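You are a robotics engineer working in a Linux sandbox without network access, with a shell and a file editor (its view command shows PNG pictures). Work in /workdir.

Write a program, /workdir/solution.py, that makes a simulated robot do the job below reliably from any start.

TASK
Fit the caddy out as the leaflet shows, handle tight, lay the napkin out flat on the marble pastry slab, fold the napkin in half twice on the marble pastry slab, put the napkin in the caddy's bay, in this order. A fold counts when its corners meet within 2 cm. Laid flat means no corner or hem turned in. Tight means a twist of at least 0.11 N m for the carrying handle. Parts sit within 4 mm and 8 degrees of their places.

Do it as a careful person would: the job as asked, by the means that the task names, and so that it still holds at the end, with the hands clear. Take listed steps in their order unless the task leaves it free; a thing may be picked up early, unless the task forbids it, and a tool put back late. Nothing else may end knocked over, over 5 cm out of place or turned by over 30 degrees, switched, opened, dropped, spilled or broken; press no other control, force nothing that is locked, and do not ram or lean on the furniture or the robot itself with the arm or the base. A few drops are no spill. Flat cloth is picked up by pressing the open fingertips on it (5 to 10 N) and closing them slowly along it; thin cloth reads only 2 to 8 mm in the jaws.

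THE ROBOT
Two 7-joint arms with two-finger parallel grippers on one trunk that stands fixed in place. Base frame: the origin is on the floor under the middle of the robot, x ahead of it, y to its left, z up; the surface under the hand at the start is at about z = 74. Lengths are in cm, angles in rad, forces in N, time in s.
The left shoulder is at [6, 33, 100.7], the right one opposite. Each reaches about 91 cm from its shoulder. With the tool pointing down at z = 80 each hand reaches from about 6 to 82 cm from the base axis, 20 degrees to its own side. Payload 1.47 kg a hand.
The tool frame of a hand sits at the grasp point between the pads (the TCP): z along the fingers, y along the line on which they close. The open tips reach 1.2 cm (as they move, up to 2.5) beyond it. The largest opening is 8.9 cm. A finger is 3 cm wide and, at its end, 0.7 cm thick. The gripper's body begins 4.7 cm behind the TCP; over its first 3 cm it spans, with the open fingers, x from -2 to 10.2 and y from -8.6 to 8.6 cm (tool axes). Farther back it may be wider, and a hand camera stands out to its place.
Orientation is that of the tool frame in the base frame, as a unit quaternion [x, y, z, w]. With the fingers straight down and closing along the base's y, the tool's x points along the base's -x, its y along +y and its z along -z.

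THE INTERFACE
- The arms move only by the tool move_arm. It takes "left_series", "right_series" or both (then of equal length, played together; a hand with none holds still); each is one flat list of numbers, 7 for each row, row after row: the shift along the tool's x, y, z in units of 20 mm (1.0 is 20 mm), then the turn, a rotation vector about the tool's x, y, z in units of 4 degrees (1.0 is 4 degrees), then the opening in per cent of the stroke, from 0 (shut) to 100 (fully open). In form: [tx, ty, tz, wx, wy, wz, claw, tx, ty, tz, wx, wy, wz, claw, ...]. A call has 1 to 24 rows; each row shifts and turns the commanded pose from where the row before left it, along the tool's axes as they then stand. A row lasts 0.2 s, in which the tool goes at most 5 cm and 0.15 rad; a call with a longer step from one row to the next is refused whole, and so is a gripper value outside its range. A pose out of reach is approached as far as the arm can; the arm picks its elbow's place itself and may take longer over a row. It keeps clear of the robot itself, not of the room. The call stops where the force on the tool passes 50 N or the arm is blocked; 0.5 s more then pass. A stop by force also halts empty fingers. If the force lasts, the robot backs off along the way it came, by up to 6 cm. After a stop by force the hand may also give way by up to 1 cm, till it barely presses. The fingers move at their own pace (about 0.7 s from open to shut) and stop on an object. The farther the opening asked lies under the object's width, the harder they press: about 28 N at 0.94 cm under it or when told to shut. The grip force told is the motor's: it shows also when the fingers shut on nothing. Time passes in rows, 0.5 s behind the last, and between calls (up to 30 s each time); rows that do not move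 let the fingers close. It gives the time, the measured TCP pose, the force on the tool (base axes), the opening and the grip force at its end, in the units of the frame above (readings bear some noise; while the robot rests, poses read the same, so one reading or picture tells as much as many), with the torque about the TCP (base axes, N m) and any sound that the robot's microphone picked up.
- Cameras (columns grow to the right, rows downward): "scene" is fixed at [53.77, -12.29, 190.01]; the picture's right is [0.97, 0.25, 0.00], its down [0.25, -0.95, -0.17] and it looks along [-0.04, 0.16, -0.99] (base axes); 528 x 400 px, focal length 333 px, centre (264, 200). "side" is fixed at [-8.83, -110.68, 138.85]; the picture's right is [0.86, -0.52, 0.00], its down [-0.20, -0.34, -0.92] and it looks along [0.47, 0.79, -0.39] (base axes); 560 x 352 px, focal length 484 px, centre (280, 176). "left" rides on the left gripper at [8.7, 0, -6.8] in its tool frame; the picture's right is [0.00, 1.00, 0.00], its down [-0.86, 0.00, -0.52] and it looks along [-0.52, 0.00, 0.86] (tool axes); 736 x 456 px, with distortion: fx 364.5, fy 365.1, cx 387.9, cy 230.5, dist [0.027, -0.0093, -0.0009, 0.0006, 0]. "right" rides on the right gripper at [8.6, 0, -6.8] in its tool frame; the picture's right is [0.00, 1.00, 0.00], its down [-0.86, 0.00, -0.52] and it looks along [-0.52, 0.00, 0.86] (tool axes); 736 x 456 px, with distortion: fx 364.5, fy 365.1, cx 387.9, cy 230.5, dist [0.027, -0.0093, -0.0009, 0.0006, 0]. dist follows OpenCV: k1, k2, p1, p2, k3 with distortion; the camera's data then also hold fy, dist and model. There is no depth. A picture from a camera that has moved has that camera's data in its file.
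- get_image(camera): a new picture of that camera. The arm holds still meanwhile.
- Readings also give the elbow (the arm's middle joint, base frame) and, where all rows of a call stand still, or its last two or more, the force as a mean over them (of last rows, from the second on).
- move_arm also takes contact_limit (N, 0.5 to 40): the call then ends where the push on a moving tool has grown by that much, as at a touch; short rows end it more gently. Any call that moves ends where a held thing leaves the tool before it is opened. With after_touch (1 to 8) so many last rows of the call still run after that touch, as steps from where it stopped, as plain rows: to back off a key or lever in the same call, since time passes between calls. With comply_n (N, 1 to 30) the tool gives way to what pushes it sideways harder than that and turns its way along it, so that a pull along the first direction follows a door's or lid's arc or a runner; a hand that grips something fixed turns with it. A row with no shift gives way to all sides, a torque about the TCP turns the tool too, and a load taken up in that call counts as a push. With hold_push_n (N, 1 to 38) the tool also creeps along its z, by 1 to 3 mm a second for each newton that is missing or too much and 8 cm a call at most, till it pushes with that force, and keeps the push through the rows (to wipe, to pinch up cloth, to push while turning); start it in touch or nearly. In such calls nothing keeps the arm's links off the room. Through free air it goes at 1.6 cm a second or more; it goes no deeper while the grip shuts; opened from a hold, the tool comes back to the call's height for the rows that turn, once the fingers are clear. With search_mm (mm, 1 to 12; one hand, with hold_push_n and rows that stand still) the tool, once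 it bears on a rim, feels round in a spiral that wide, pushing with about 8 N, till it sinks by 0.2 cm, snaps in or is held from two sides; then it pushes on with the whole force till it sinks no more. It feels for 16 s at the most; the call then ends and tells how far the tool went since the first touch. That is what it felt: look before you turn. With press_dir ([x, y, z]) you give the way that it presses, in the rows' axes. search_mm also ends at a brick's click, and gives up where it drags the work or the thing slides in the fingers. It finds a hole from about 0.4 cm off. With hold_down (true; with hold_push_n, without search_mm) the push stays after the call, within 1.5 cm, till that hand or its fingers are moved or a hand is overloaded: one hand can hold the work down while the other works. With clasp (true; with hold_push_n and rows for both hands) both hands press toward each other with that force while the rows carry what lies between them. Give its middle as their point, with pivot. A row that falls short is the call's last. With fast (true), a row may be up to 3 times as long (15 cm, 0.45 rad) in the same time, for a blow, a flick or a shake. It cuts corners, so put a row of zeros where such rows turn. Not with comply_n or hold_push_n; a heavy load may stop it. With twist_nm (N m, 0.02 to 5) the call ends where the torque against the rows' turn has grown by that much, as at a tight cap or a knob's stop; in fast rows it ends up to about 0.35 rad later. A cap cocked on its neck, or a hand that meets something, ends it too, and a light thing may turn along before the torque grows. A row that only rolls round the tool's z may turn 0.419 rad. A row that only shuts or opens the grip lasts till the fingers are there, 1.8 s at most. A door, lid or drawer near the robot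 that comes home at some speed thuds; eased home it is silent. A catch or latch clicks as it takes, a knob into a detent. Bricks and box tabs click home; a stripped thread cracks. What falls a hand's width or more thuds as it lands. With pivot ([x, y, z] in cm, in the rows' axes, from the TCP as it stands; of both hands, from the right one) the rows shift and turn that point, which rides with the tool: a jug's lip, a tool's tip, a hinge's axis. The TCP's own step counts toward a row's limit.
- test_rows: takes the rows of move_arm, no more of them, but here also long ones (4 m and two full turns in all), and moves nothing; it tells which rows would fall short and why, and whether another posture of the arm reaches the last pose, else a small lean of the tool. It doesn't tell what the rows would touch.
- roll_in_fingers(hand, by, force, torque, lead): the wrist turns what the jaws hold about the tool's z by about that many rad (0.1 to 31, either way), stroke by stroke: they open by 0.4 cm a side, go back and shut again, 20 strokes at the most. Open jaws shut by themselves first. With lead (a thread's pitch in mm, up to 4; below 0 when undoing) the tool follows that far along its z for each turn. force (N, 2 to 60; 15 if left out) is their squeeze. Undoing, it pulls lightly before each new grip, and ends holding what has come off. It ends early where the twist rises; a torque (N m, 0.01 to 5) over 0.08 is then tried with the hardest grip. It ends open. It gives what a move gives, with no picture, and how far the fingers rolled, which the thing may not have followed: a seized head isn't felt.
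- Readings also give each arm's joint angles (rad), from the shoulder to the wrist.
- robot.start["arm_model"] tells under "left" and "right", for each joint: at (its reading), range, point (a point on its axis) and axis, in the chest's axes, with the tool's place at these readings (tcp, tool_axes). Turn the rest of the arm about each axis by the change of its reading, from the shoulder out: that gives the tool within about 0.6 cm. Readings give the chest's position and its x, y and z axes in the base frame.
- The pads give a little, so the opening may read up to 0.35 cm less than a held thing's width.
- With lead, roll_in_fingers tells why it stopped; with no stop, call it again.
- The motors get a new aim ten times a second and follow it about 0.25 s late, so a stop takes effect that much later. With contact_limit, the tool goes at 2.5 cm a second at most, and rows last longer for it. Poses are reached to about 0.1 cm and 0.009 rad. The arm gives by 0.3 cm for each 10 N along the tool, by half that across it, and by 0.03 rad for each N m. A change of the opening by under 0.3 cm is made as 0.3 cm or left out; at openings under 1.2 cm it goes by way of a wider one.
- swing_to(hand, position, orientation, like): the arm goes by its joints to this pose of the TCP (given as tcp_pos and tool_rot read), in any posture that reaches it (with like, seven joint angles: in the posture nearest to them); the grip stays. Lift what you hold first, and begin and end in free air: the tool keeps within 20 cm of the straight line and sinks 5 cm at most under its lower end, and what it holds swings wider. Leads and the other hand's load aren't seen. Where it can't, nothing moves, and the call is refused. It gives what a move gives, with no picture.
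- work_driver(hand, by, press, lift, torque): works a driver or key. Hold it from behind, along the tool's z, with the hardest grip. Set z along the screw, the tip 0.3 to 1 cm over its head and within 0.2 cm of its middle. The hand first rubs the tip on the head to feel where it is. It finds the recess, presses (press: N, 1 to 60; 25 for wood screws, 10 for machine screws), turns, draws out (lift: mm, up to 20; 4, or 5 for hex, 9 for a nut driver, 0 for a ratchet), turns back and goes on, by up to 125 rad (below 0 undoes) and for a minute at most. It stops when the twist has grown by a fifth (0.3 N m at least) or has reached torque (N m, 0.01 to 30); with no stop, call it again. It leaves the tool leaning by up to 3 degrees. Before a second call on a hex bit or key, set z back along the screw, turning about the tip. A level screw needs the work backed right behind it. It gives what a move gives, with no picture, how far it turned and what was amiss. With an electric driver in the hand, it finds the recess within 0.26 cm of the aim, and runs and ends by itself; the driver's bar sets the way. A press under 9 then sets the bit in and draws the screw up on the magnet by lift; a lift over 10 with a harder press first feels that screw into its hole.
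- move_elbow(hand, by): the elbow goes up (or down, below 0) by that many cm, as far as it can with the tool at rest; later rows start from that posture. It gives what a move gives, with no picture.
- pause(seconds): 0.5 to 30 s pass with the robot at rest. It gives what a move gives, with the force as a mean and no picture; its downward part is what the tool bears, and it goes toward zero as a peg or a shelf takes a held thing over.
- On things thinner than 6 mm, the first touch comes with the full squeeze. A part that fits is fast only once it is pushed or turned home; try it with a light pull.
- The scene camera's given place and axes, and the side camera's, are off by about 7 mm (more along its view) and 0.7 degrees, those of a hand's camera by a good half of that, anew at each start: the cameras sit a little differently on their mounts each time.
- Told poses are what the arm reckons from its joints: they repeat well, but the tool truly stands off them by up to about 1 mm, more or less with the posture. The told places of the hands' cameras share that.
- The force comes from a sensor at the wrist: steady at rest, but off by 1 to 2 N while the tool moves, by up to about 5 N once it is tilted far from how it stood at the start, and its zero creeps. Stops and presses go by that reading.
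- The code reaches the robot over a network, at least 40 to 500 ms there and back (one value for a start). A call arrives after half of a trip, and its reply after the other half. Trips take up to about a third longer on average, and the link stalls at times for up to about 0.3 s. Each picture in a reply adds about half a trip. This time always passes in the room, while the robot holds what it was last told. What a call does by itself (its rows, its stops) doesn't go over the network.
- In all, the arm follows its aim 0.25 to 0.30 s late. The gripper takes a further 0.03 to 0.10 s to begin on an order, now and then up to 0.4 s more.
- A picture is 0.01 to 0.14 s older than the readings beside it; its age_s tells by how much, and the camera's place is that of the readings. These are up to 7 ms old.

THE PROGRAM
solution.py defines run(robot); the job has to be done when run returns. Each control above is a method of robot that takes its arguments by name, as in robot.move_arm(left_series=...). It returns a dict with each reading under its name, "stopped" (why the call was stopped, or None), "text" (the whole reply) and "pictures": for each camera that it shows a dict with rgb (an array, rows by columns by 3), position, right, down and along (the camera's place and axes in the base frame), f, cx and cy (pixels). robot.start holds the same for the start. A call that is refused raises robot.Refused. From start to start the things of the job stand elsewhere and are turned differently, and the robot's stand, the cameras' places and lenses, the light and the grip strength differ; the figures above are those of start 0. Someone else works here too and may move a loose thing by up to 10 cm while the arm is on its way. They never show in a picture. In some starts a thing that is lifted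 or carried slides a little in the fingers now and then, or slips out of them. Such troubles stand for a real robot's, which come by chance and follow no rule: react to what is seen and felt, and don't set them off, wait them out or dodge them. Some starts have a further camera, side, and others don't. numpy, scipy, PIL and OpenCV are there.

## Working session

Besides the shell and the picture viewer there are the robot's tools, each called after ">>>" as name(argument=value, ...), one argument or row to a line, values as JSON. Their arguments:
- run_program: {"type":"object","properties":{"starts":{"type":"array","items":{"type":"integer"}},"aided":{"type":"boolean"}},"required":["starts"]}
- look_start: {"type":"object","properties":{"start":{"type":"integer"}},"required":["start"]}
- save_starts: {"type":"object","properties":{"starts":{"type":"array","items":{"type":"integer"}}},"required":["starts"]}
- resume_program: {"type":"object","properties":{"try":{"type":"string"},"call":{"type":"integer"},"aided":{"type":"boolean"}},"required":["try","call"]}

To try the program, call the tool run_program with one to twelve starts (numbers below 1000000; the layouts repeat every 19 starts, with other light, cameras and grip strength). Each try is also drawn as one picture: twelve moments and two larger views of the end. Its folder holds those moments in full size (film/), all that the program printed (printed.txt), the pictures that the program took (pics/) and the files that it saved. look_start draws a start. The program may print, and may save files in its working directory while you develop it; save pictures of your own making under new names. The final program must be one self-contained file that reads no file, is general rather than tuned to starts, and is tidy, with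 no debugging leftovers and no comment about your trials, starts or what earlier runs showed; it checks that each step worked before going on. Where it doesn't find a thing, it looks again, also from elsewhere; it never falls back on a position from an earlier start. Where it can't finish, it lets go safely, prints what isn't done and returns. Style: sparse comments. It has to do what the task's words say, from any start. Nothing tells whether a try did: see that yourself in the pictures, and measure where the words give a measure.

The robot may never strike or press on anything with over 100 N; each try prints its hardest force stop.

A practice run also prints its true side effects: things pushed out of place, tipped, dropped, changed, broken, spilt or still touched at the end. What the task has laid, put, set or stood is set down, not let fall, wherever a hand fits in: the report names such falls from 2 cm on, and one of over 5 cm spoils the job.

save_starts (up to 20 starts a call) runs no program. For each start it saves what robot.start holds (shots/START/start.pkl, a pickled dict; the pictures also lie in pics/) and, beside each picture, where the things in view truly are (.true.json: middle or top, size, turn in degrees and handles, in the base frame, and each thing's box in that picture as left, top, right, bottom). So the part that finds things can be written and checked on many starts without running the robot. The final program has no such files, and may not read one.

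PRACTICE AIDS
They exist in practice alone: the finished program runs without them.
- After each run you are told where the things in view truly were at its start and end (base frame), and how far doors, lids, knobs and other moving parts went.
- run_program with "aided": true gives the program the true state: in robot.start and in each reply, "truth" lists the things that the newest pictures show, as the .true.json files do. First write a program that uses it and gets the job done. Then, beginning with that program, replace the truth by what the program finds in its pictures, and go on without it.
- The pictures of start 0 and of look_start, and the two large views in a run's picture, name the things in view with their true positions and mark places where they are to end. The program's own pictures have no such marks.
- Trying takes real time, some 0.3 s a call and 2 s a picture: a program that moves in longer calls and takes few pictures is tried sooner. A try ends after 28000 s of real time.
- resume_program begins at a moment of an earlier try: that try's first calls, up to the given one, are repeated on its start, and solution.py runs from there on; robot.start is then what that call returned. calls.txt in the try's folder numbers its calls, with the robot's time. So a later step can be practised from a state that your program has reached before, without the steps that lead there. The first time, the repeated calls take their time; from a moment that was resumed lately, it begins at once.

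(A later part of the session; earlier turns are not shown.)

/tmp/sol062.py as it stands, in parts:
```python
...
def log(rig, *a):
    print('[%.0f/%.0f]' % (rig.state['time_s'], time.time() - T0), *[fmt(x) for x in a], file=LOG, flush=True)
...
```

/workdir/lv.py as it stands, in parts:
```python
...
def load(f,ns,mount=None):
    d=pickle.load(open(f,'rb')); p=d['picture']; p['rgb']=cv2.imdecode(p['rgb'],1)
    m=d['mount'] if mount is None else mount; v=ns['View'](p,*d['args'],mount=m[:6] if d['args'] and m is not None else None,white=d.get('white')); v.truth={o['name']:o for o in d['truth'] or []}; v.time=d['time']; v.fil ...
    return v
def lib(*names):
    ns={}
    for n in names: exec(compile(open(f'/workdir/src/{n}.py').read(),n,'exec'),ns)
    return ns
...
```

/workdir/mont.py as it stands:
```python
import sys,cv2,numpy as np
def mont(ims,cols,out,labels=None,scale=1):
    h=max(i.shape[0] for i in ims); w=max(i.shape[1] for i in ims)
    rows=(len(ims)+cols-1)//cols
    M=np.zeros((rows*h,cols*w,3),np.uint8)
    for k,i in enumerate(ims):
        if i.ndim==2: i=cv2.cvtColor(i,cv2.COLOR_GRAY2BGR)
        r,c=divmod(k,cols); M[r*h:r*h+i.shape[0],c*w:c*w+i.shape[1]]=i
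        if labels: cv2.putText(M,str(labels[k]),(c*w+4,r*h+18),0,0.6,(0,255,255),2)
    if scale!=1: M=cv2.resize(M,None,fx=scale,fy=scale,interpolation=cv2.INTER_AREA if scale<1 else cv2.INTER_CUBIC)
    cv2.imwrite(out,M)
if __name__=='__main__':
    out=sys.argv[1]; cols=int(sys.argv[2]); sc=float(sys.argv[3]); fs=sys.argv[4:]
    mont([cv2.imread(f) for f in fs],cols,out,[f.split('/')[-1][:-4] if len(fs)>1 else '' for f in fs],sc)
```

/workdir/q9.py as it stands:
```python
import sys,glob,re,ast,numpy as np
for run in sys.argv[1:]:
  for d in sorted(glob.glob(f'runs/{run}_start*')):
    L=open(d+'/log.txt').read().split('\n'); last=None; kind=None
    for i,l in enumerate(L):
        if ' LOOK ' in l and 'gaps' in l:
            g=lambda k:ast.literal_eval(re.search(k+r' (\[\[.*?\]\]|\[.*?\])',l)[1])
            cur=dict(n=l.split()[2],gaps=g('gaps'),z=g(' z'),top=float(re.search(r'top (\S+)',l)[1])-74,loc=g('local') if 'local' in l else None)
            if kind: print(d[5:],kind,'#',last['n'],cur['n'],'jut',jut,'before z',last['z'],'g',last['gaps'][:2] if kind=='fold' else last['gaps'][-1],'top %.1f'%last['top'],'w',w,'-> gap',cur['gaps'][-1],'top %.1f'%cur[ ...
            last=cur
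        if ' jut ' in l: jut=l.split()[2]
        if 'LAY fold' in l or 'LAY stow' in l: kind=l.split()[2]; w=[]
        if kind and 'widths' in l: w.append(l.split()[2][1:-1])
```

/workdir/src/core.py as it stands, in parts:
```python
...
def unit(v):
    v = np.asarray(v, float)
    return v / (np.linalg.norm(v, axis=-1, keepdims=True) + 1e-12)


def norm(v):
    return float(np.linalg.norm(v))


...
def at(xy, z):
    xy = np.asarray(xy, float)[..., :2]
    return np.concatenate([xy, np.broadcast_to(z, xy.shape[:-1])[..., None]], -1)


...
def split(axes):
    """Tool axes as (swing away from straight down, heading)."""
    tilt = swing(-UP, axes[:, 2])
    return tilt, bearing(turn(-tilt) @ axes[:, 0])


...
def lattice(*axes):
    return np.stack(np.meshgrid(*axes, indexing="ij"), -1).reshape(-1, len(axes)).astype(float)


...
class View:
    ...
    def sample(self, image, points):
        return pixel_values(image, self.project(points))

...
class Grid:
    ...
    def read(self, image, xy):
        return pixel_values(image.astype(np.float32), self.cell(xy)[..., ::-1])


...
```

```bash
cd /workdir; sed -i "s/last=None; kind=None/last=None; kind=None; jut=0/" q9.py; python q9.py 058 059 060 061 062 063 064 2>&1 | sort -k2,2 -s | sed 's/, /,/g; s/_start/:/; s/before //' | cut -c1-230
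```

```text
058:57 fold # 1 4 jut 0 z [0.1,0.1,0.1,1.2] g [32.0,32.6] top 1.4 w ['0.2','0.2','0.2'] -> gap 32.9 top 2.3 [[-0.6,-16.3],[-0.4,-16.5],[-1.0,16.4],[1.9,16.3]] [0.8,0.1,0.1,0.7]
058:57 fold # 6 13 jut 2.07 z [-0.4,-0.9,0.1,0.8] g [0.5,2.6] top 1.9 w ['0.24','0.24','0.24'] -> gap 2.7 top 1.9 [[0.4,-0.9],[0.3,-0.4],[-0.0,-0.3],[-0.6,1.6]] [0.2,1.7,0.1,0.2]
060:44 fold # 54 57 jut 0 z [0.1,0.1,1.1,0.1] g [30.6,32.1] top 1.7 w ['0.2','0.2','0.2'] -> gap 33.1 top 1.7 [[-1.1,15.7],[1.4,-16.8],[-0.1,-15.2],[-0.2,16.2]] [0.1,0.1,0.1,1.2]
060:44 fold # 70 71 jut 0 z [0.3,0.1,0.5,0.1] g [32.5,33.2] top 0.9 w ['0.0'] -> gap 46.6 top 0.9 None [0.3,0.1,0.5,0.1]
060:44 fold # 71 72 jut 0 z [0.3,0.1,0.5,0.1] g [32.3,32.8] top 0.9 w ['0.0'] -> gap 45.7 top 1.6 None [0.3,0.1,0.4,0.1]
060:44 fold # 73 74 jut 0 z [0.3,0.1,0.5,0.1] g [31.9,32.5] top 1.0 w ['0.16'] -> gap 46.4 top 1.4 None [0.3,0.1,0.5,0.1]
060:44 fold # 76 78 jut 0 z [0.3,0.1,0.5,0.1] g [32.3,32.4] top 1.0 w ['1.04','1.04','1.04'] -> gap 33.2 top 2.0 [[0.6,16.7],[-1.0,-16.5],[-0.5,-15.6],[0.9,15.4]] [0.1,0.1,1.9,1.5]
060:66 fold # 42 43 jut 0 z [0.1,0.8,1.2,1.5] g [31.5,32.3] top 1.8 w ['0.16'] -> gap 46.4 top 1.7 None [0.1,0.6,1.2,0.1]
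060:66 fold # 43 47 jut 0 z [0.1,0.6,1.2,0.1] g [32.2,32.3] top 1.7 w ['0.16','0.16','0.16'] -> gap 32.8 top 1.5 [[-2.9,15.6],[0.6,16.5],[2.4,-16.3],[-0.0,-15.8]] [0.1,0.1,0.1,1.0]
061:58 fold # 24 26 jut 1.98 z [0.1,-1.5,-0.3,0.1] g [0.5,1.3] top 0.8 w ['1.36','1.33','0.2'] -> gap 1.9 top 2.0 [[0.6,-0.0],[-0.4,0.2],[-1.0,0.1],[0.9,-0.2]] [0.1,1.4,0.4,0.1]
061:64 fold # 40 42 jut 2.24 z [0.4,-0.7,-1.3,1.1] g [0.9,1.2] top 1.8 w ['0.24','0.24','0.24'] -> gap 1.3 top 2.9 [[-0.4,-0.6],[0.1,-0.3],[0.0,0.3],[0.2,0.5]] [0.3,0.5,1.0,0.8]
062:60 fold # 19 21 jut 1.96 z [-1.4,-0.1,0.1,0.1] g [0.1,1.3] top 0.9 w ['0.29','0.24','0.24'] -> gap 1.1 top 1.7 [[-0.4,-0.0],[-0.1,-0.1],[0.2,0.1],[0.4,0.1]] [0.8,0.2,0.1,0.1]
062:63 fold # 22 24 jut 2.28 z [-1.1,2.0,0.6,-1.3] g [0.2,1.7] top 2.0 w ['0.24','0.19','0.19'] -> gap 2.2 top 2.3 [[-0.8,0.4],[0.9,-0.8],[0.2,0.3],[-0.4,0.2]] [0.5,1.2,0.2,0.8]
062:65 fold # 19 21 jut 2.03 z [-1.2,-1.0,0.3,0.2] g [0.5,0.5] top 0.8 w ['0.27','0.23','0.23'] -> gap 1.5 top 1.6 [[-0.8,0.0],[-0.2,0.0],[0.3,0.1],[0.6,-0.2]] [0.5,0.5,0.1,0.1]
062:67 fold # 23 25 jut 1.98 z [-0.5,1.7,1.3,0.9] g [1.4,2.8] top 1.8 w ['0.19','0.19','0.19'] -> gap 2.7 top 2.8 [[-0.3,-0.6],[-0.2,1.6],[0.6,-0.9],[-0.0,-0.1]] [1.0,0.1,0.7,0.7]
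062:69 fold # 32 34 jut 1.96 z [0.3,0.4,-1.4,-1.0] g [0.6,0.9] top 0.7 w ['0.24','0.21','0.21'] -> gap 1.8 top 1.9 [[0.2,0.5],[0.3,-0.1],[-0.1,0.2],[-0.4,-0.5]] [0.3,0.2,1.9,0.9]
062:75 fold # 19 21 jut 1.93 z [0.7,0.2,-1.4,-1.1] g [0.4,0.6] top 1.0 w ['0.25','0.22','0.25'] -> gap 1.2 top 1.3 [[-0.1,0.1],[-0.3,0.2],[-0.0,-0.1],[0.4,-0.1]] [0.4,0.2,1.3,1.2]
063:76 fold # 75 77 jut 2.14 z [0.1,0.1,-0.8,0.6] g [0.4,1.6] top 1.1 w ['0.24','0.21','0.21'] -> gap 1.3 top 1.9 [[-0.3,-0.2],[0.2,-0.1],[-0.4,0.4],[0.4,-0.2]] [0.1,0.1,1.1,0.8]
063:77 fold # 74 76 jut 1.97 z [-0.1,1.6,0.3,0.0] g [2.4,2.7] top 2.2 w ['0.25','0.2','0.2'] -> gap 2.4 top 3.2 [[-0.4,-0.6],[-1.0,0.8],[0.2,-1.2],[1.2,0.9]] [0.3,0.2,0.1,0.0]
063:78 fold # 109 111 jut 2.13 z [-1.6,-0.2,0.1,0.8] g [1.8,1.8] top 1.5 w ['0.21','0.21','0.21'] -> gap 3.3 top 2.7 [[-1.6,0.6],[0.5,0.3],[-0.1,-0.1],[1.3,-0.8]] [0.1,0.2,0.1,0.1]
063:79 fold # 55 57 jut 2.05 z [-1.9,-0.5,0.4,0.5] g [1.0,1.6] top 1.6 w ['0.26','0.19','0.19'] -> gap 8.2 top 1.8 [[-1.7,-1.0],[2.6,5.2],[-0.9,-2.1],[-0.0,-2.0]] [0.5,0.2,0.2,0.3]
063:80 fold # 69 71 jut 2.08 z [-2.1,-1.4,0.4,0.5] g [0.7,0.9] top 1.1 w ['0.29','0.24','0.24'] -> gap 2.4 top 2.0 [[-0.9,0.2],[-0.5,0.1],[0.5,0.2],[1.0,-0.5]] [1.4,1.2,0.2,0.2]
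063:81 fold # 52 54 jut 2.18 z [0.3,-1.4,-0.4,0.2] g [0.8,2.3] top 0.7 w ['0.23','0.23','0.23'] -> gap 2.6 top 1.7 [[-0.5,-0.4],[1.0,1.0],[-0.7,0.3],[0.2,-0.8]] [0.1,1.7,0.2,0.2]
063:83 fold # 69 71 jut 2.02 z [0.1,0.1,0.6,-0.6] g [0.3,1.2] top 1.6 w ['0.24','0.21','0.21'] -> gap 1.3 top 1.7 [[0.3,-0.1],[0.6,-0.3],[-0.6,0.1],[-0.3,0.3]] [0.1,0.1,0.1,0.4]
063:85 fold # 101 103 jut 2.19 z [0.1,0.2,-0.9,-1.4] g [0.9,2.5] top 1.1 w ['1.27','1.27','1.25'] -> gap 3.9 top 1.8 [[0.2,-0.3],[2.1,1.0],[-1.7,0.0],[-0.6,-0.7]] [0.1,0.2,0.1,0.6]
063:89 fold # 60 62 jut 2.33 z [0.1,0.2,-1.5,-1.8] g [0.1,1.2] top 0.8 w ['1.31','1.28','0.19'] -> gap 2.4 top 2.1 [[0.5,-0.4],[0.3,-0.4],[-1.0,-0.0],[0.2,0.8]] [0.1,0.1,0.9,2.1]
063:93 fold # 100 102 jut 2.23 z [-1.6,-0.5,0.7,0.2] g [1.2,1.3] top 1.4 w ['0.24','0.24','0.24'] -> gap 1.6 top 2.6 [[-0.2,-0.0],[0.5,-0.5],[0.2,0.1],[-0.5,0.4]] [1.3,1.1,0.2,0.2]
063:94 fold # 77 79 jut 2.18 z [0.1,0.1,-0.3,-1.0] g [0.7,1.0] top 1.4 w ['0.24','0.19','0.19'] -> gap 1.2 top 1.7 [[-0.1,0.1],[0.4,-0.3],[-0.4,-0.1],[0.2,0.3]] [0.1,0.1,0.6,1.1]
064:100 fold # 28 30 jut 2.24 z [0.1,-1.6,-1.0,0.2] g [0.1,0.6] top 0.8 w ['0.2','0.2','0.2'] -> gap 9.5 top 2.3 [[-1.3,-2.1],[3.4,6.1],[-0.7,-2.0],[-1.4,-2.1]] [0.1,0.3,1.2,0.2]
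064:103 fold # 29 31 jut 2.3 z [-0.9,-1.5,0.1,0.4] g [0.6,0.7] top 1.6 w ['0.24','0.24','0.24'] -> gap 2.6 top 1.5 [[-1.0,-0.3],[-1.3,0.0],[1.3,0.2],[1.0,0.1]] [0.1,0.1,0.1,0.2]
064:104 fold # 38 40 jut 2.24 z [-0.1,0.8,0.1,-0.2] g [1.8,1.9] top 3.9 w ['0.2','0.2','0.2'] -> gap 3.1 top 2.7 [[1.3,-1.4],[-0.1,1.0],[-1.1,0.5],[-0.1,-0.1]] [0.5,0.6,0.1,1.5]
064:105 fold # 25 27 jut 2.0 z [0.1,0.2,-0.5,-1.5] g [0.9,1.1] top 3.1 w [] -> gap 33.1 top 3.1 [[-0.5,-16.2],[0.3,-16.5],[0.0,16.1],[0.2,16.6]] [0.1,0.2,-0.5,-1.5]
064:107 fold # 28 30 jut 2.23 z [0.1,0.2,0.1,-1.6] g [1.0,1.8] top 0.9 w ['1.33','1.33','0.18'] -> gap 1.5 top 1.9 [[-0.7,-0.1],[0.8,0.2],[0.0,0.3],[-0.1,-0.5]] [0.1,0.2,0.1,1.2]
064:109 fold # 26 28 jut 2.0 z [-0.8,-1.1,0.1,0.7] g [0.6,0.8] top 0.9 w ['0.25','0.2','0.2'] -> gap 0.8 top 1.5 [[0.0,-0.0],[-0.0,0.3],[0.1,-0.3],[-0.1,0.1]] [0.6,0.6,0.1,0.5]
064:111 fold # 27 29 jut 1.98 z [0.5,0.1,-1.4,-0.1] g [0.7,1.4] top 3.3 w ['0.23','0.2','0.2'] -> gap 4.6 top 3.6 [[-0.8,0.8],[-0.5,1.2],[-0.6,0.6],[2.0,-2.6]] [0.4,0.1,1.1,0.2]
064:125 fold # 28 30 jut 1.93 z [-0.3,-0.9,0.1,0.3] g [0.4,0.9] top 1.4 w ['0.23','0.23','0.23'] -> gap 1.0 top 1.7 [[-0.3,-0.3],[-0.3,0.6],[0.2,-0.1],[0.4,-0.1]] [0.4,0.4,0.1,0.4]
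064:99 fold # 24 26 jut 2.13 z [-0.9,-1.7,0.1,0.2] g [0.5,1.3] top 1.0 w ['0.21','0.21','0.21'] -> gap 10.9 top 1.9 [[-1.9,-2.2],[5.3,6.1],[-1.8,-2.1],[-1.6,-1.9]] [0.2,0.3,0.1,0.2]
058:57 stow # 14 22 jut 2.52 z [0.2,1.7,0.1,0.3] g 2.7 top 1.8 w ['0.4','0.36','0.36'] -> gap 2.7 top 4.2 [[-0.1,0.0],[-0.2,0.3],[0.8,-1.4],[-0.4,1.1]] [1.8,2.9,1.7,1.7]
061:58 stow # 28 31 jut 2.14 z [0.1,1.1,0.4,0.1] g 2.0 top 1.3 w ['1.43','0.41','0.41'] -> gap 1.6 top 3.4 [[-0.2,-0.1],[0.7,0.6],[-0.4,-0.3],[-0.1,-0.2]] [2.6,1.6,1.7,2.5]
061:64 stow # 43 47 jut 2.31 z [0.3,0.5,1.0,0.8] g 1.3 top 3.0 w ['0.31','0.29'] -> gap 6.2 top 8.2 [[2.2,1.1],[-1.5,-1.1],[-2.9,-1.6],[2.2,1.6]] [2.8,1.6,1.6,2.7]
062:60 stow # 22 25 jut 2.28 z [0.9,0.2,0.1,0.1] g 1.0 top 0.9 w ['0.4','0.35','0.35'] -> gap 1.3 top 3.3 [[0.0,-0.5],[-0.1,-0.3],[-0.1,0.2],[0.1,0.5]] [2.4,1.9,1.7,1.6]
062:63 stow # 25 28 jut 2.17 z [0.5,1.2,0.2,0.8] g 2.1 top 2.0 w ['0.48','0.41','0.41'] -> gap 0.8 top 3.6 [[-0.3,-0.2],[-0.1,0.4],[-0.1,-0.4],[0.5,0.1]] [1.7,1.7,1.9,1.7]
062:65 stow # 22 25 jut 2.29 z [0.5,0.5,0.1,0.1] g 1.5 top 1.2 w ['0.43','0.39','0.39'] -> gap 1.6 top 3.3 [[-0.6,0.0],[0.9,0.4],[-0.2,-0.2],[-0.1,-0.2]] [1.7,1.7,2.0,1.9]
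062:67 stow # 26 29 jut 2.31 z [1.0,0.1,0.7,0.6] g 2.7 top 2.8 w ['0.41','0.35','0.32'] -> gap 1.2 top 3.6 [[-0.0,-0.2],[-0.6,0.5],[0.1,-0.1],[0.5,-0.2]] [2.3,2.1,2.2,2.1]
062:69 stow # 35 38 jut 2.18 z [0.3,0.2,1.9,0.8] g 1.8 top 1.9 w ['0.38','0.28','0.32'] -> gap 1.1 top 3.1 [[-0.2,-0.3],[-0.1,0.4],[0.5,-0.3],[-0.1,0.3]] [2.3,2.3,1.7,2.1]
062:75 stow # 22 25 jut 2.32 z [0.5,0.2,1.3,1.2] g 1.3 top 1.3 w ['0.36','0.36','0.36'] -> gap 1.4 top 3.3 [[-0.4,0.0],[-0.6,0.3],[0.6,-0.3],[0.4,-0.1]] [2.1,2.2,1.7,1.7]
063:76 stow # 78 79 jut 2.4 z [0.1,0.1,1.0,0.7] g 1.2 top 1.7 w ['0.35','0.35','0.35'] -> gap 3.1 top 1.7 [[-0.6,-0.2],[2.0,0.8],[-0.9,-0.1],[-0.6,-0.4]] [0.1,0.0,1.0,0.8]
063:76 stow # 80 83 jut 2.27 z [0.1,0.0,1.1,0.8] g 3.0 top 1.6 w ['0.38','0.32','0.32'] -> gap 4.3 top 5.1 [[0.2,1.1],[1.9,1.1],[-1.3,-1.2],[-0.8,-1.0]] [1.7,1.8,3.5,2.2]
063:77 stow # 77 78 jut 2.37 z [0.3,0.3,0.1,0.0] g 2.5 top 3.2 w ['0.4','0.4','0.4'] -> gap 3.3 top 2.6 [[-0.9,-0.8],[-0.8,1.0],[-0.3,-1.0],[1.9,0.9]] [0.4,0.1,0.1,0.0]
063:77 stow # 79 82 jut 2.18 z [0.4,0.1,0.1,0.0] g 3.0 top 2.7 w ['0.45','0.4','0.4'] -> gap 3.4 top 3.7 [[-0.6,0.7],[-1.0,-0.7],[-0.4,0.8],[2.0,-0.8]] [1.9,2.2,2.7,3.4]
063:78 stow # 112 113 jut 2.24 z [0.1,0.2,0.1,0.1] g 3.2 top 2.6 w ['0.31','0.29','0.29'] -> gap 2.4 top 2.0 [[-1.3,0.6],[0.7,-0.5],[0.5,-0.3],[0.2,0.2]] [0.8,0.1,0.1,0.1]
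063:78 stow # 114 115 jut 2.43 z [0.9,0.1,0.1,0.1] g 2.5 top 2.0 w ['0.31','0.29','0.29'] -> gap 2.2 top 3.2 [[-1.0,0.2],[0.7,-0.7],[0.5,-0.3],[-0.2,0.9]] [1.2,0.1,0.1,0.1]
063:78 stow # 116 119 jut 2.33 z [1.2,0.1,0.1,0.1] g 2.1 top 3.3 w ['0.36','0.29','0.29'] -> gap 2.4 top 4.9 [[-0.9,-0.3],[1.2,0.7],[0.1,0.5],[-0.4,-0.9]] [1.7,2.5,3.1,2.6]
063:79 stow # 58 59 jut 2.47 z [0.5,0.3,0.2,0.4] g 8.2 top 1.6 w ['0.45','0.38','0.38'] -> gap 2.7 top 1.9 [[-1.2,0.1],[0.6,1.1],[-0.8,-0.4],[1.4,-0.8]] [0.6,0.3,0.1,0.3]
063:79 stow # 60 63 jut 2.28 z [0.6,0.3,0.1,0.3] g 2.5 top 1.2 w ['0.38','0.32','0.32'] -> gap 2.5 top 3.7 [[-0.4,-0.9],[-0.1,0.6],[-0.4,-0.5],[0.9,0.8]] [2.8,1.8,1.6,1.6]
063:80 stow # 72 73 jut 2.19 z [1.4,1.3,0.2,0.2] g 2.2 top 1.7 w ['0.41','0.31','0.31'] -> gap 2.5 top 2.1 [[-0.7,-0.2],[-0.7,-0.1],[-0.1,0.1],[1.6,0.3]] [0.8,0.7,0.1,0.1]
063:81 stow # 55 56 jut 2.36 z [0.1,1.7,0.2,0.2] g 2.7 top 1.7 w ['0.37','0.37','0.37'] -> gap 2.7 top 1.7 [[0.3,-0.9],[0.7,1.2],[-0.8,0.1],[-0.2,-0.4]] [0.1,1.7,0.1,0.1]
063:81 stow # 57 60 jut 2.21 z [0.1,1.7,0.1,0.1] g 2.7 top 1.7 w ['0.39','0.32','0.32'] -> gap 2.5 top 4.1 [[0.3,-1.0],[0.7,0.9],[-0.8,0.2],[-0.2,-0.2]] [1.7,3.3,1.7,1.7]
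063:83 stow # 72 73 jut 2.43 z [0.1,0.1,0.1,0.5] g 1.1 top 1.3 w ['0.35','0.35','0.35'] -> gap 2.1 top 1.7 [[1.1,-0.5],[0.2,-0.1],[-0.8,0.2],[-0.5,0.4]] [0.1,0.1,0.1,0.4]
063:83 stow # 74 77 jut 2.3 z [0.1,0.1,0.1,0.3] g 2.0 top 1.5 w ['0.45','0.35','0.35'] -> gap 1.7 top 3.0 [[0.6,0.4],[0.2,-0.3],[-0.7,0.0],[-0.1,-0.1]] [3.0,2.9,2.1,1.8]
063:85 stow # 105 106 jut 2.25 z [0.1,0.2,0.1,0.3] g 4.0 top 0.9 w ['1.4','1.4','1.4'] -> gap 3.9 top 1.8 [[0.6,0.7],[2.0,0.9],[-1.6,-0.6],[-1.1,-1.0]] [0.1,0.2,0.1,0.2]
063:85 stow # 107 110 jut 2.38 z [0.1,0.2,0.1,0.2] g 3.8 top 1.9 w ['1.16','1.12','1.08'] -> gap 3.6 top 3.7 [[-0.3,-0.8],[2.0,-0.9],[-1.2,0.8],[-0.4,0.8]] [2.5,2.4,2.2,1.8]
063:89 stow # 63 64 jut 2.07 z [0.1,0.1,0.9,2.1] g 2.3 top 2.1 w ['1.41','1.41','1.41'] -> gap 5.3 top 2.3 [[2.9,0.1],[1.0,0.8],[-2.3,-0.7],[-1.6,-0.2]] [0.1,0.1,0.1,2.3]
063:89 stow # 65 68 jut 1.93 z [0.1,0.2,0.9,2.0] g 2.1 top 2.0 w ['1.34','0.32','0.32'] -> gap 3.0 top 3.5 [[-0.2,0.0],[-0.5,0.2],[-0.8,0.8],[1.4,-1.1]] [3.1,2.9,1.7,1.6]
063:93 stow # 103 104 jut 2.36 z [1.3,1.1,0.2,0.2] g 1.6 top 2.7 w ['0.38','0.35','0.35'] -> gap 3.0 top 2.3 [[-0.7,0.8],[-0.1,-0.0],[-0.6,0.4],[1.4,-1.2]] [1.0,1.1,0.1,0.0]
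063:93 stow # 105 108 jut 2.1 z [1.0,1.1,0.1,0.0] g 3.0 top 2.2 w ['0.38','0.35','0.35'] -> gap 3.1 top 3.9 [[-0.3,-0.7],[-0.6,0.3],[-0.6,-0.6],[1.6,1.0]] [1.7,1.7,2.3,3.4]
063:94 stow # 80 81 jut 2.22 z [0.1,0.1,0.6,1.1] g 1.2 top 1.7 w ['0.41','0.41','0.41'] -> gap 2.5 top 1.7 [[0.8,-0.7],[0.9,1.1],[-1.2,-0.3],[-0.6,-0.2]] [0.1,0.1,0.4,0.5]
063:94 stow # 82 85 jut 2.25 z [0.1,0.1,0.5,0.6] g 2.6 top 1.1 w ['0.43','0.35','0.35'] -> gap 2.1 top 2.8 [[-0.1,0.4],[1.1,-0.7],[-0.8,0.1],[-0.2,0.3]] [2.6,2.6,2.4,1.8]
064:107 stow # 33 36 jut 2.38 z [0.1,0.2,0.1,1.3] g 1.4 top 1.4 w ['0.37','0.33','0.33'] -> gap 1.6 top 3.3 [[-0.3,-0.2],[0.2,0.1],[-0.5,-0.1],[0.6,0.2]] [1.9,2.7,2.9,1.7]
064:109 stow # 31 34 jut 2.44 z [0.6,0.6,0.1,0.5] g 0.8 top 1.4 w ['0.4','0.35','0.35'] -> gap 1.4 top 3.2 [[-0.1,-0.2],[0.2,-0.4],[0.2,0.7],[-0.3,-0.0]] [1.7,1.7,2.7,1.8]
064:125 stow # 33 36 jut 2.42 z [0.5,0.4,0.1,0.4] g 1.0 top 1.7 w ['0.44','0.4','0.4'] -> gap 1.2 top 3.2 [[-0.4,0.0],[0.6,0.1],[-0.0,0.2],[-0.2,-0.4]] [1.8,1.6,2.6,1.9]
```

```bash
cd /workdir; ls runs/064_start99/film | head -20; python - <<'EOF'
import glob,re,os
for d in sorted(glob.glob('runs/06[1-4]_start*')):
    L=open(d+'/log.txt').read().split('\n'); spans=[]
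    for i,l in enumerate(L):
        if 'LAY fold' in l:
            w=[float(re.match(r'\[(\d+)',m)[1]) for m in L[i:i+8] if 'widths' in m]
            if len(w)>=3: spans.append((w[0],w[2]))
    for f in glob.glob(d+'/film/*'):
        t=re.findall(r'(\d+\.?\d*)s',os.path.basename(f))
        if t and any(a<=float(t[0])<=b+1 for a,b in spans): print(f,spans)
EOF
grep -A14 "GAP 26 1" runs/064_start104/log.txt | cut -c1-300
```

```text
00_0s.png
01_33s.png
02_56s.png
03_103s.png
04_130s.png
05_186s.png
06_233s.png
07_326s.png
08_409s.png
09_565s.png
10_663s.png
11_738s.png
runs/062_start67/film/10_416s.png [(408.0, 416.0)]
runs/063_start76/film/10_1316s.png [(1309.0, 1316.0)]
[529/1440] GAP 26 1 2.1 0.76 m 0.949999988079071 doubt 0.0 seen [[-0.0, 0.1], [-0.0, 0.2], [0.5, -0.4]] q [[0.5, 1.9, 0.2], [-0.4, 0.0, 0.1]]
[537/1452] GAP 28 1 0.58 0.71 m 0.9300000071525574 doubt 0.0 seen [[0.2, -0.3], [0.2, 0.4], [-0.1, 0.4]] q [[0.2, -0.4, 0.4], [-0.1, 0.0, 0.1]]
[537/1452] LAY stroke [40.31, -15.25] 137 0.0 sense 1 ['right'] to [-4.28, 9.22] 137 lean [0.02] [0.02] best [0, 'stroke'] tag [6.0, 5.8, True, -0.02] q1 [0.6, 0.3] cpu 0.02 tests [1]
[555/1504] LOOK 30 open 0.46 top 78.4 gaps [1.6, 1.9, 29.6, 31.1, 31.3, 32.8] z [0.1, 0.7, 0.1, 0.1] local [[0.1, -14.8], [-0.5, 14.8], [-0.8, 16.3], [1.1, -16.4]] area 0.46 size [15.54, 32.03] edges [17.4, 31.05, 13.91, 32.78] dents [0.8, 1.6, 1.0, 0.1] cut 0 hems [[33, 0.0]]
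[555/1504] STAGE 1 1 2.39
[563/1517] GAP 32 1 1.64 7.29 m 0.6100000143051147 doubt 0.0 seen [[-0.2, 0.5], [-0.1, 0.0], [4.6, 3.6]] q [[-0.0, 1.4, 0.7], [-0.3, -0.1, 0.1]]
[572/1531] GAP 34 1 1.89 7.14 m 0.9399999976158142 doubt 0.0 seen [[-0.4, 2.0], [0.7, 0.4], [2.9, -4.0]] q [[0.3, 0.2, 0.1], [-0.5, 1.8, 0.1]]
[572/1531] jut -9.09 0.1
[572/1532] LAY slide [41.29, -33.86] 6 0.0 sense 1 ['right'] to [-2.72, -20.8] 0 lean [0.01] [0.01] best [0, 'slide'] tag [2.0, 4.0, False, 0] q1 [0.6, 0.0] cpu 0.02 tests [1, 1]
[593/1580] LOOK 36 open 0.48 top 77.9 gaps [1.8, 1.9, 30.4, 32.0, 32.0, 33.6] z [0.1, 0.8, 0.1, 0.0] local [[-1.3, -15.1], [1.1, 15.2], [0.6, 16.8], [-0.4, -16.8]] area 0.47 size [33.14, 15.58] edges [32.8, 13.74, 33.48, 17.36] dents [1.7, 0.8, 0.0, 0.5] cut 0 hems [[34, 0.0], [9, 0.0]]
[593/1580] STAGE 1 2 0.06
[593/1580] jut 1.25 0.0
[593/1581] LAY slide [41.95, -44.17] 0 0.0 sense 1 ['right'] to [-2.62, -20.8] 0 lean [0.01] [0.01] best [0, 'slide'] tag [2.0, 4.0, False, 0] q1 [0.6, -0.0] cpu 0.02 tests [1, 1]
[612/1616] LOOK 38 open 0.47 top 77.9 gaps [1.8, 1.9, 30.4, 32.0, 32.1, 33.6] z [-0.1, 0.8, 0.1, -0.2] local [[-1.3, -15.1], [1.1, 15.2], [0.6, 16.8], [-0.4, -16.8]] area 0.47 size [32.92, 15.46] edges [32.84, 13.67, 33.09, 17.27] dents [1.6, 0.8, 0.0, 0.4] cut 0 hems [[33, 0.0], [10, 0.0]]
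[612/1616] STAGE 1 3 0.13
```

```bash
cd /workdir; cat > g1.py <<'EOF'
# close-up crops of corners: g1.py RUN stage
from lv import *
import itertools
ns=lib('core','survey','cloth_see'); globals().update(ns)
def items(run,stage=None):
    for d in sorted(glob.glob(f'runs/{run}_start*')):
        for f in sorted(glob.glob(d+'/gap_*.pkl')):
            g=pickle.load(open(f,'rb')); g['dir']=d; g['name']=d.split('start')[1]+'#%d'%g['n1']
            if stage and len(g['spines'])!=stage or g['n1']-g['n0']!=2: continue
            c=g['corners']; i=g['index']; g['place']=c[i]; R=np.array([unit(c[(i+1)%4]-c[i]),unit(c[i-1]-c[i])]); g['R']=R
            q=g['q']; q=q[np.argsort(np.linalg.norm(q[:,:2]-c[i],axis=1))[:2*len(g['spines'])]]; g['qq']=q
            g['gap']=max(norm(a-b) for a,b in itertools.combinations(q,2))
            yield g
def views(g): return [load(glob.glob(g['dir']+'/view_%03d_*.pkl'%k)[0],ns) for k in (g['n1']-1,g['n1'])]
def crop(v,g,z,lo=-2.5,hi=9,W=225):
    t=np.linspace(lo,hi,W); P=at(g['place']+lattice(t,t)@g['R'],z); im=np.ascontiguousarray(v.sample(v.rgb,P).reshape(W,W,3)[:,:,::-1])
    for q in g['qq']:
        p=v.origin+(q-v.origin)*(z-v.origin[2])/(q[2]-v.origin[2]); l=(np.linalg.solve(g['R'].T,p[:2]-g['place'])-lo)/(hi-lo)*(W-1)
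        cv2.circle(im,(int(l[1]),int(l[0])),2,(0,0,255),-1)
    return im
if __name__=='__main__':
    G=sorted(items(sys.argv[1],int(sys.argv[2])),key=lambda g:-g['gap']); a,b=map(int,sys.argv[3:5]); ims=[];L=[]
    for g in G[a:b]:
        for k,v in enumerate(views(g)): ims.append(crop(v,g,g['floor']+0.3)); L.append(g['name']+' %.1f/%.1f'%(g['gap'],g['est']) if k==0 else 'z'+','.join('%.1f'%(z-g['floor']) for z in g['qq'][:,2]))
    print(len(G)); mont(ims,8,'/tmp/a.png',L)
EOF
python g1.py 064 2 0 16
```

```text
13
```

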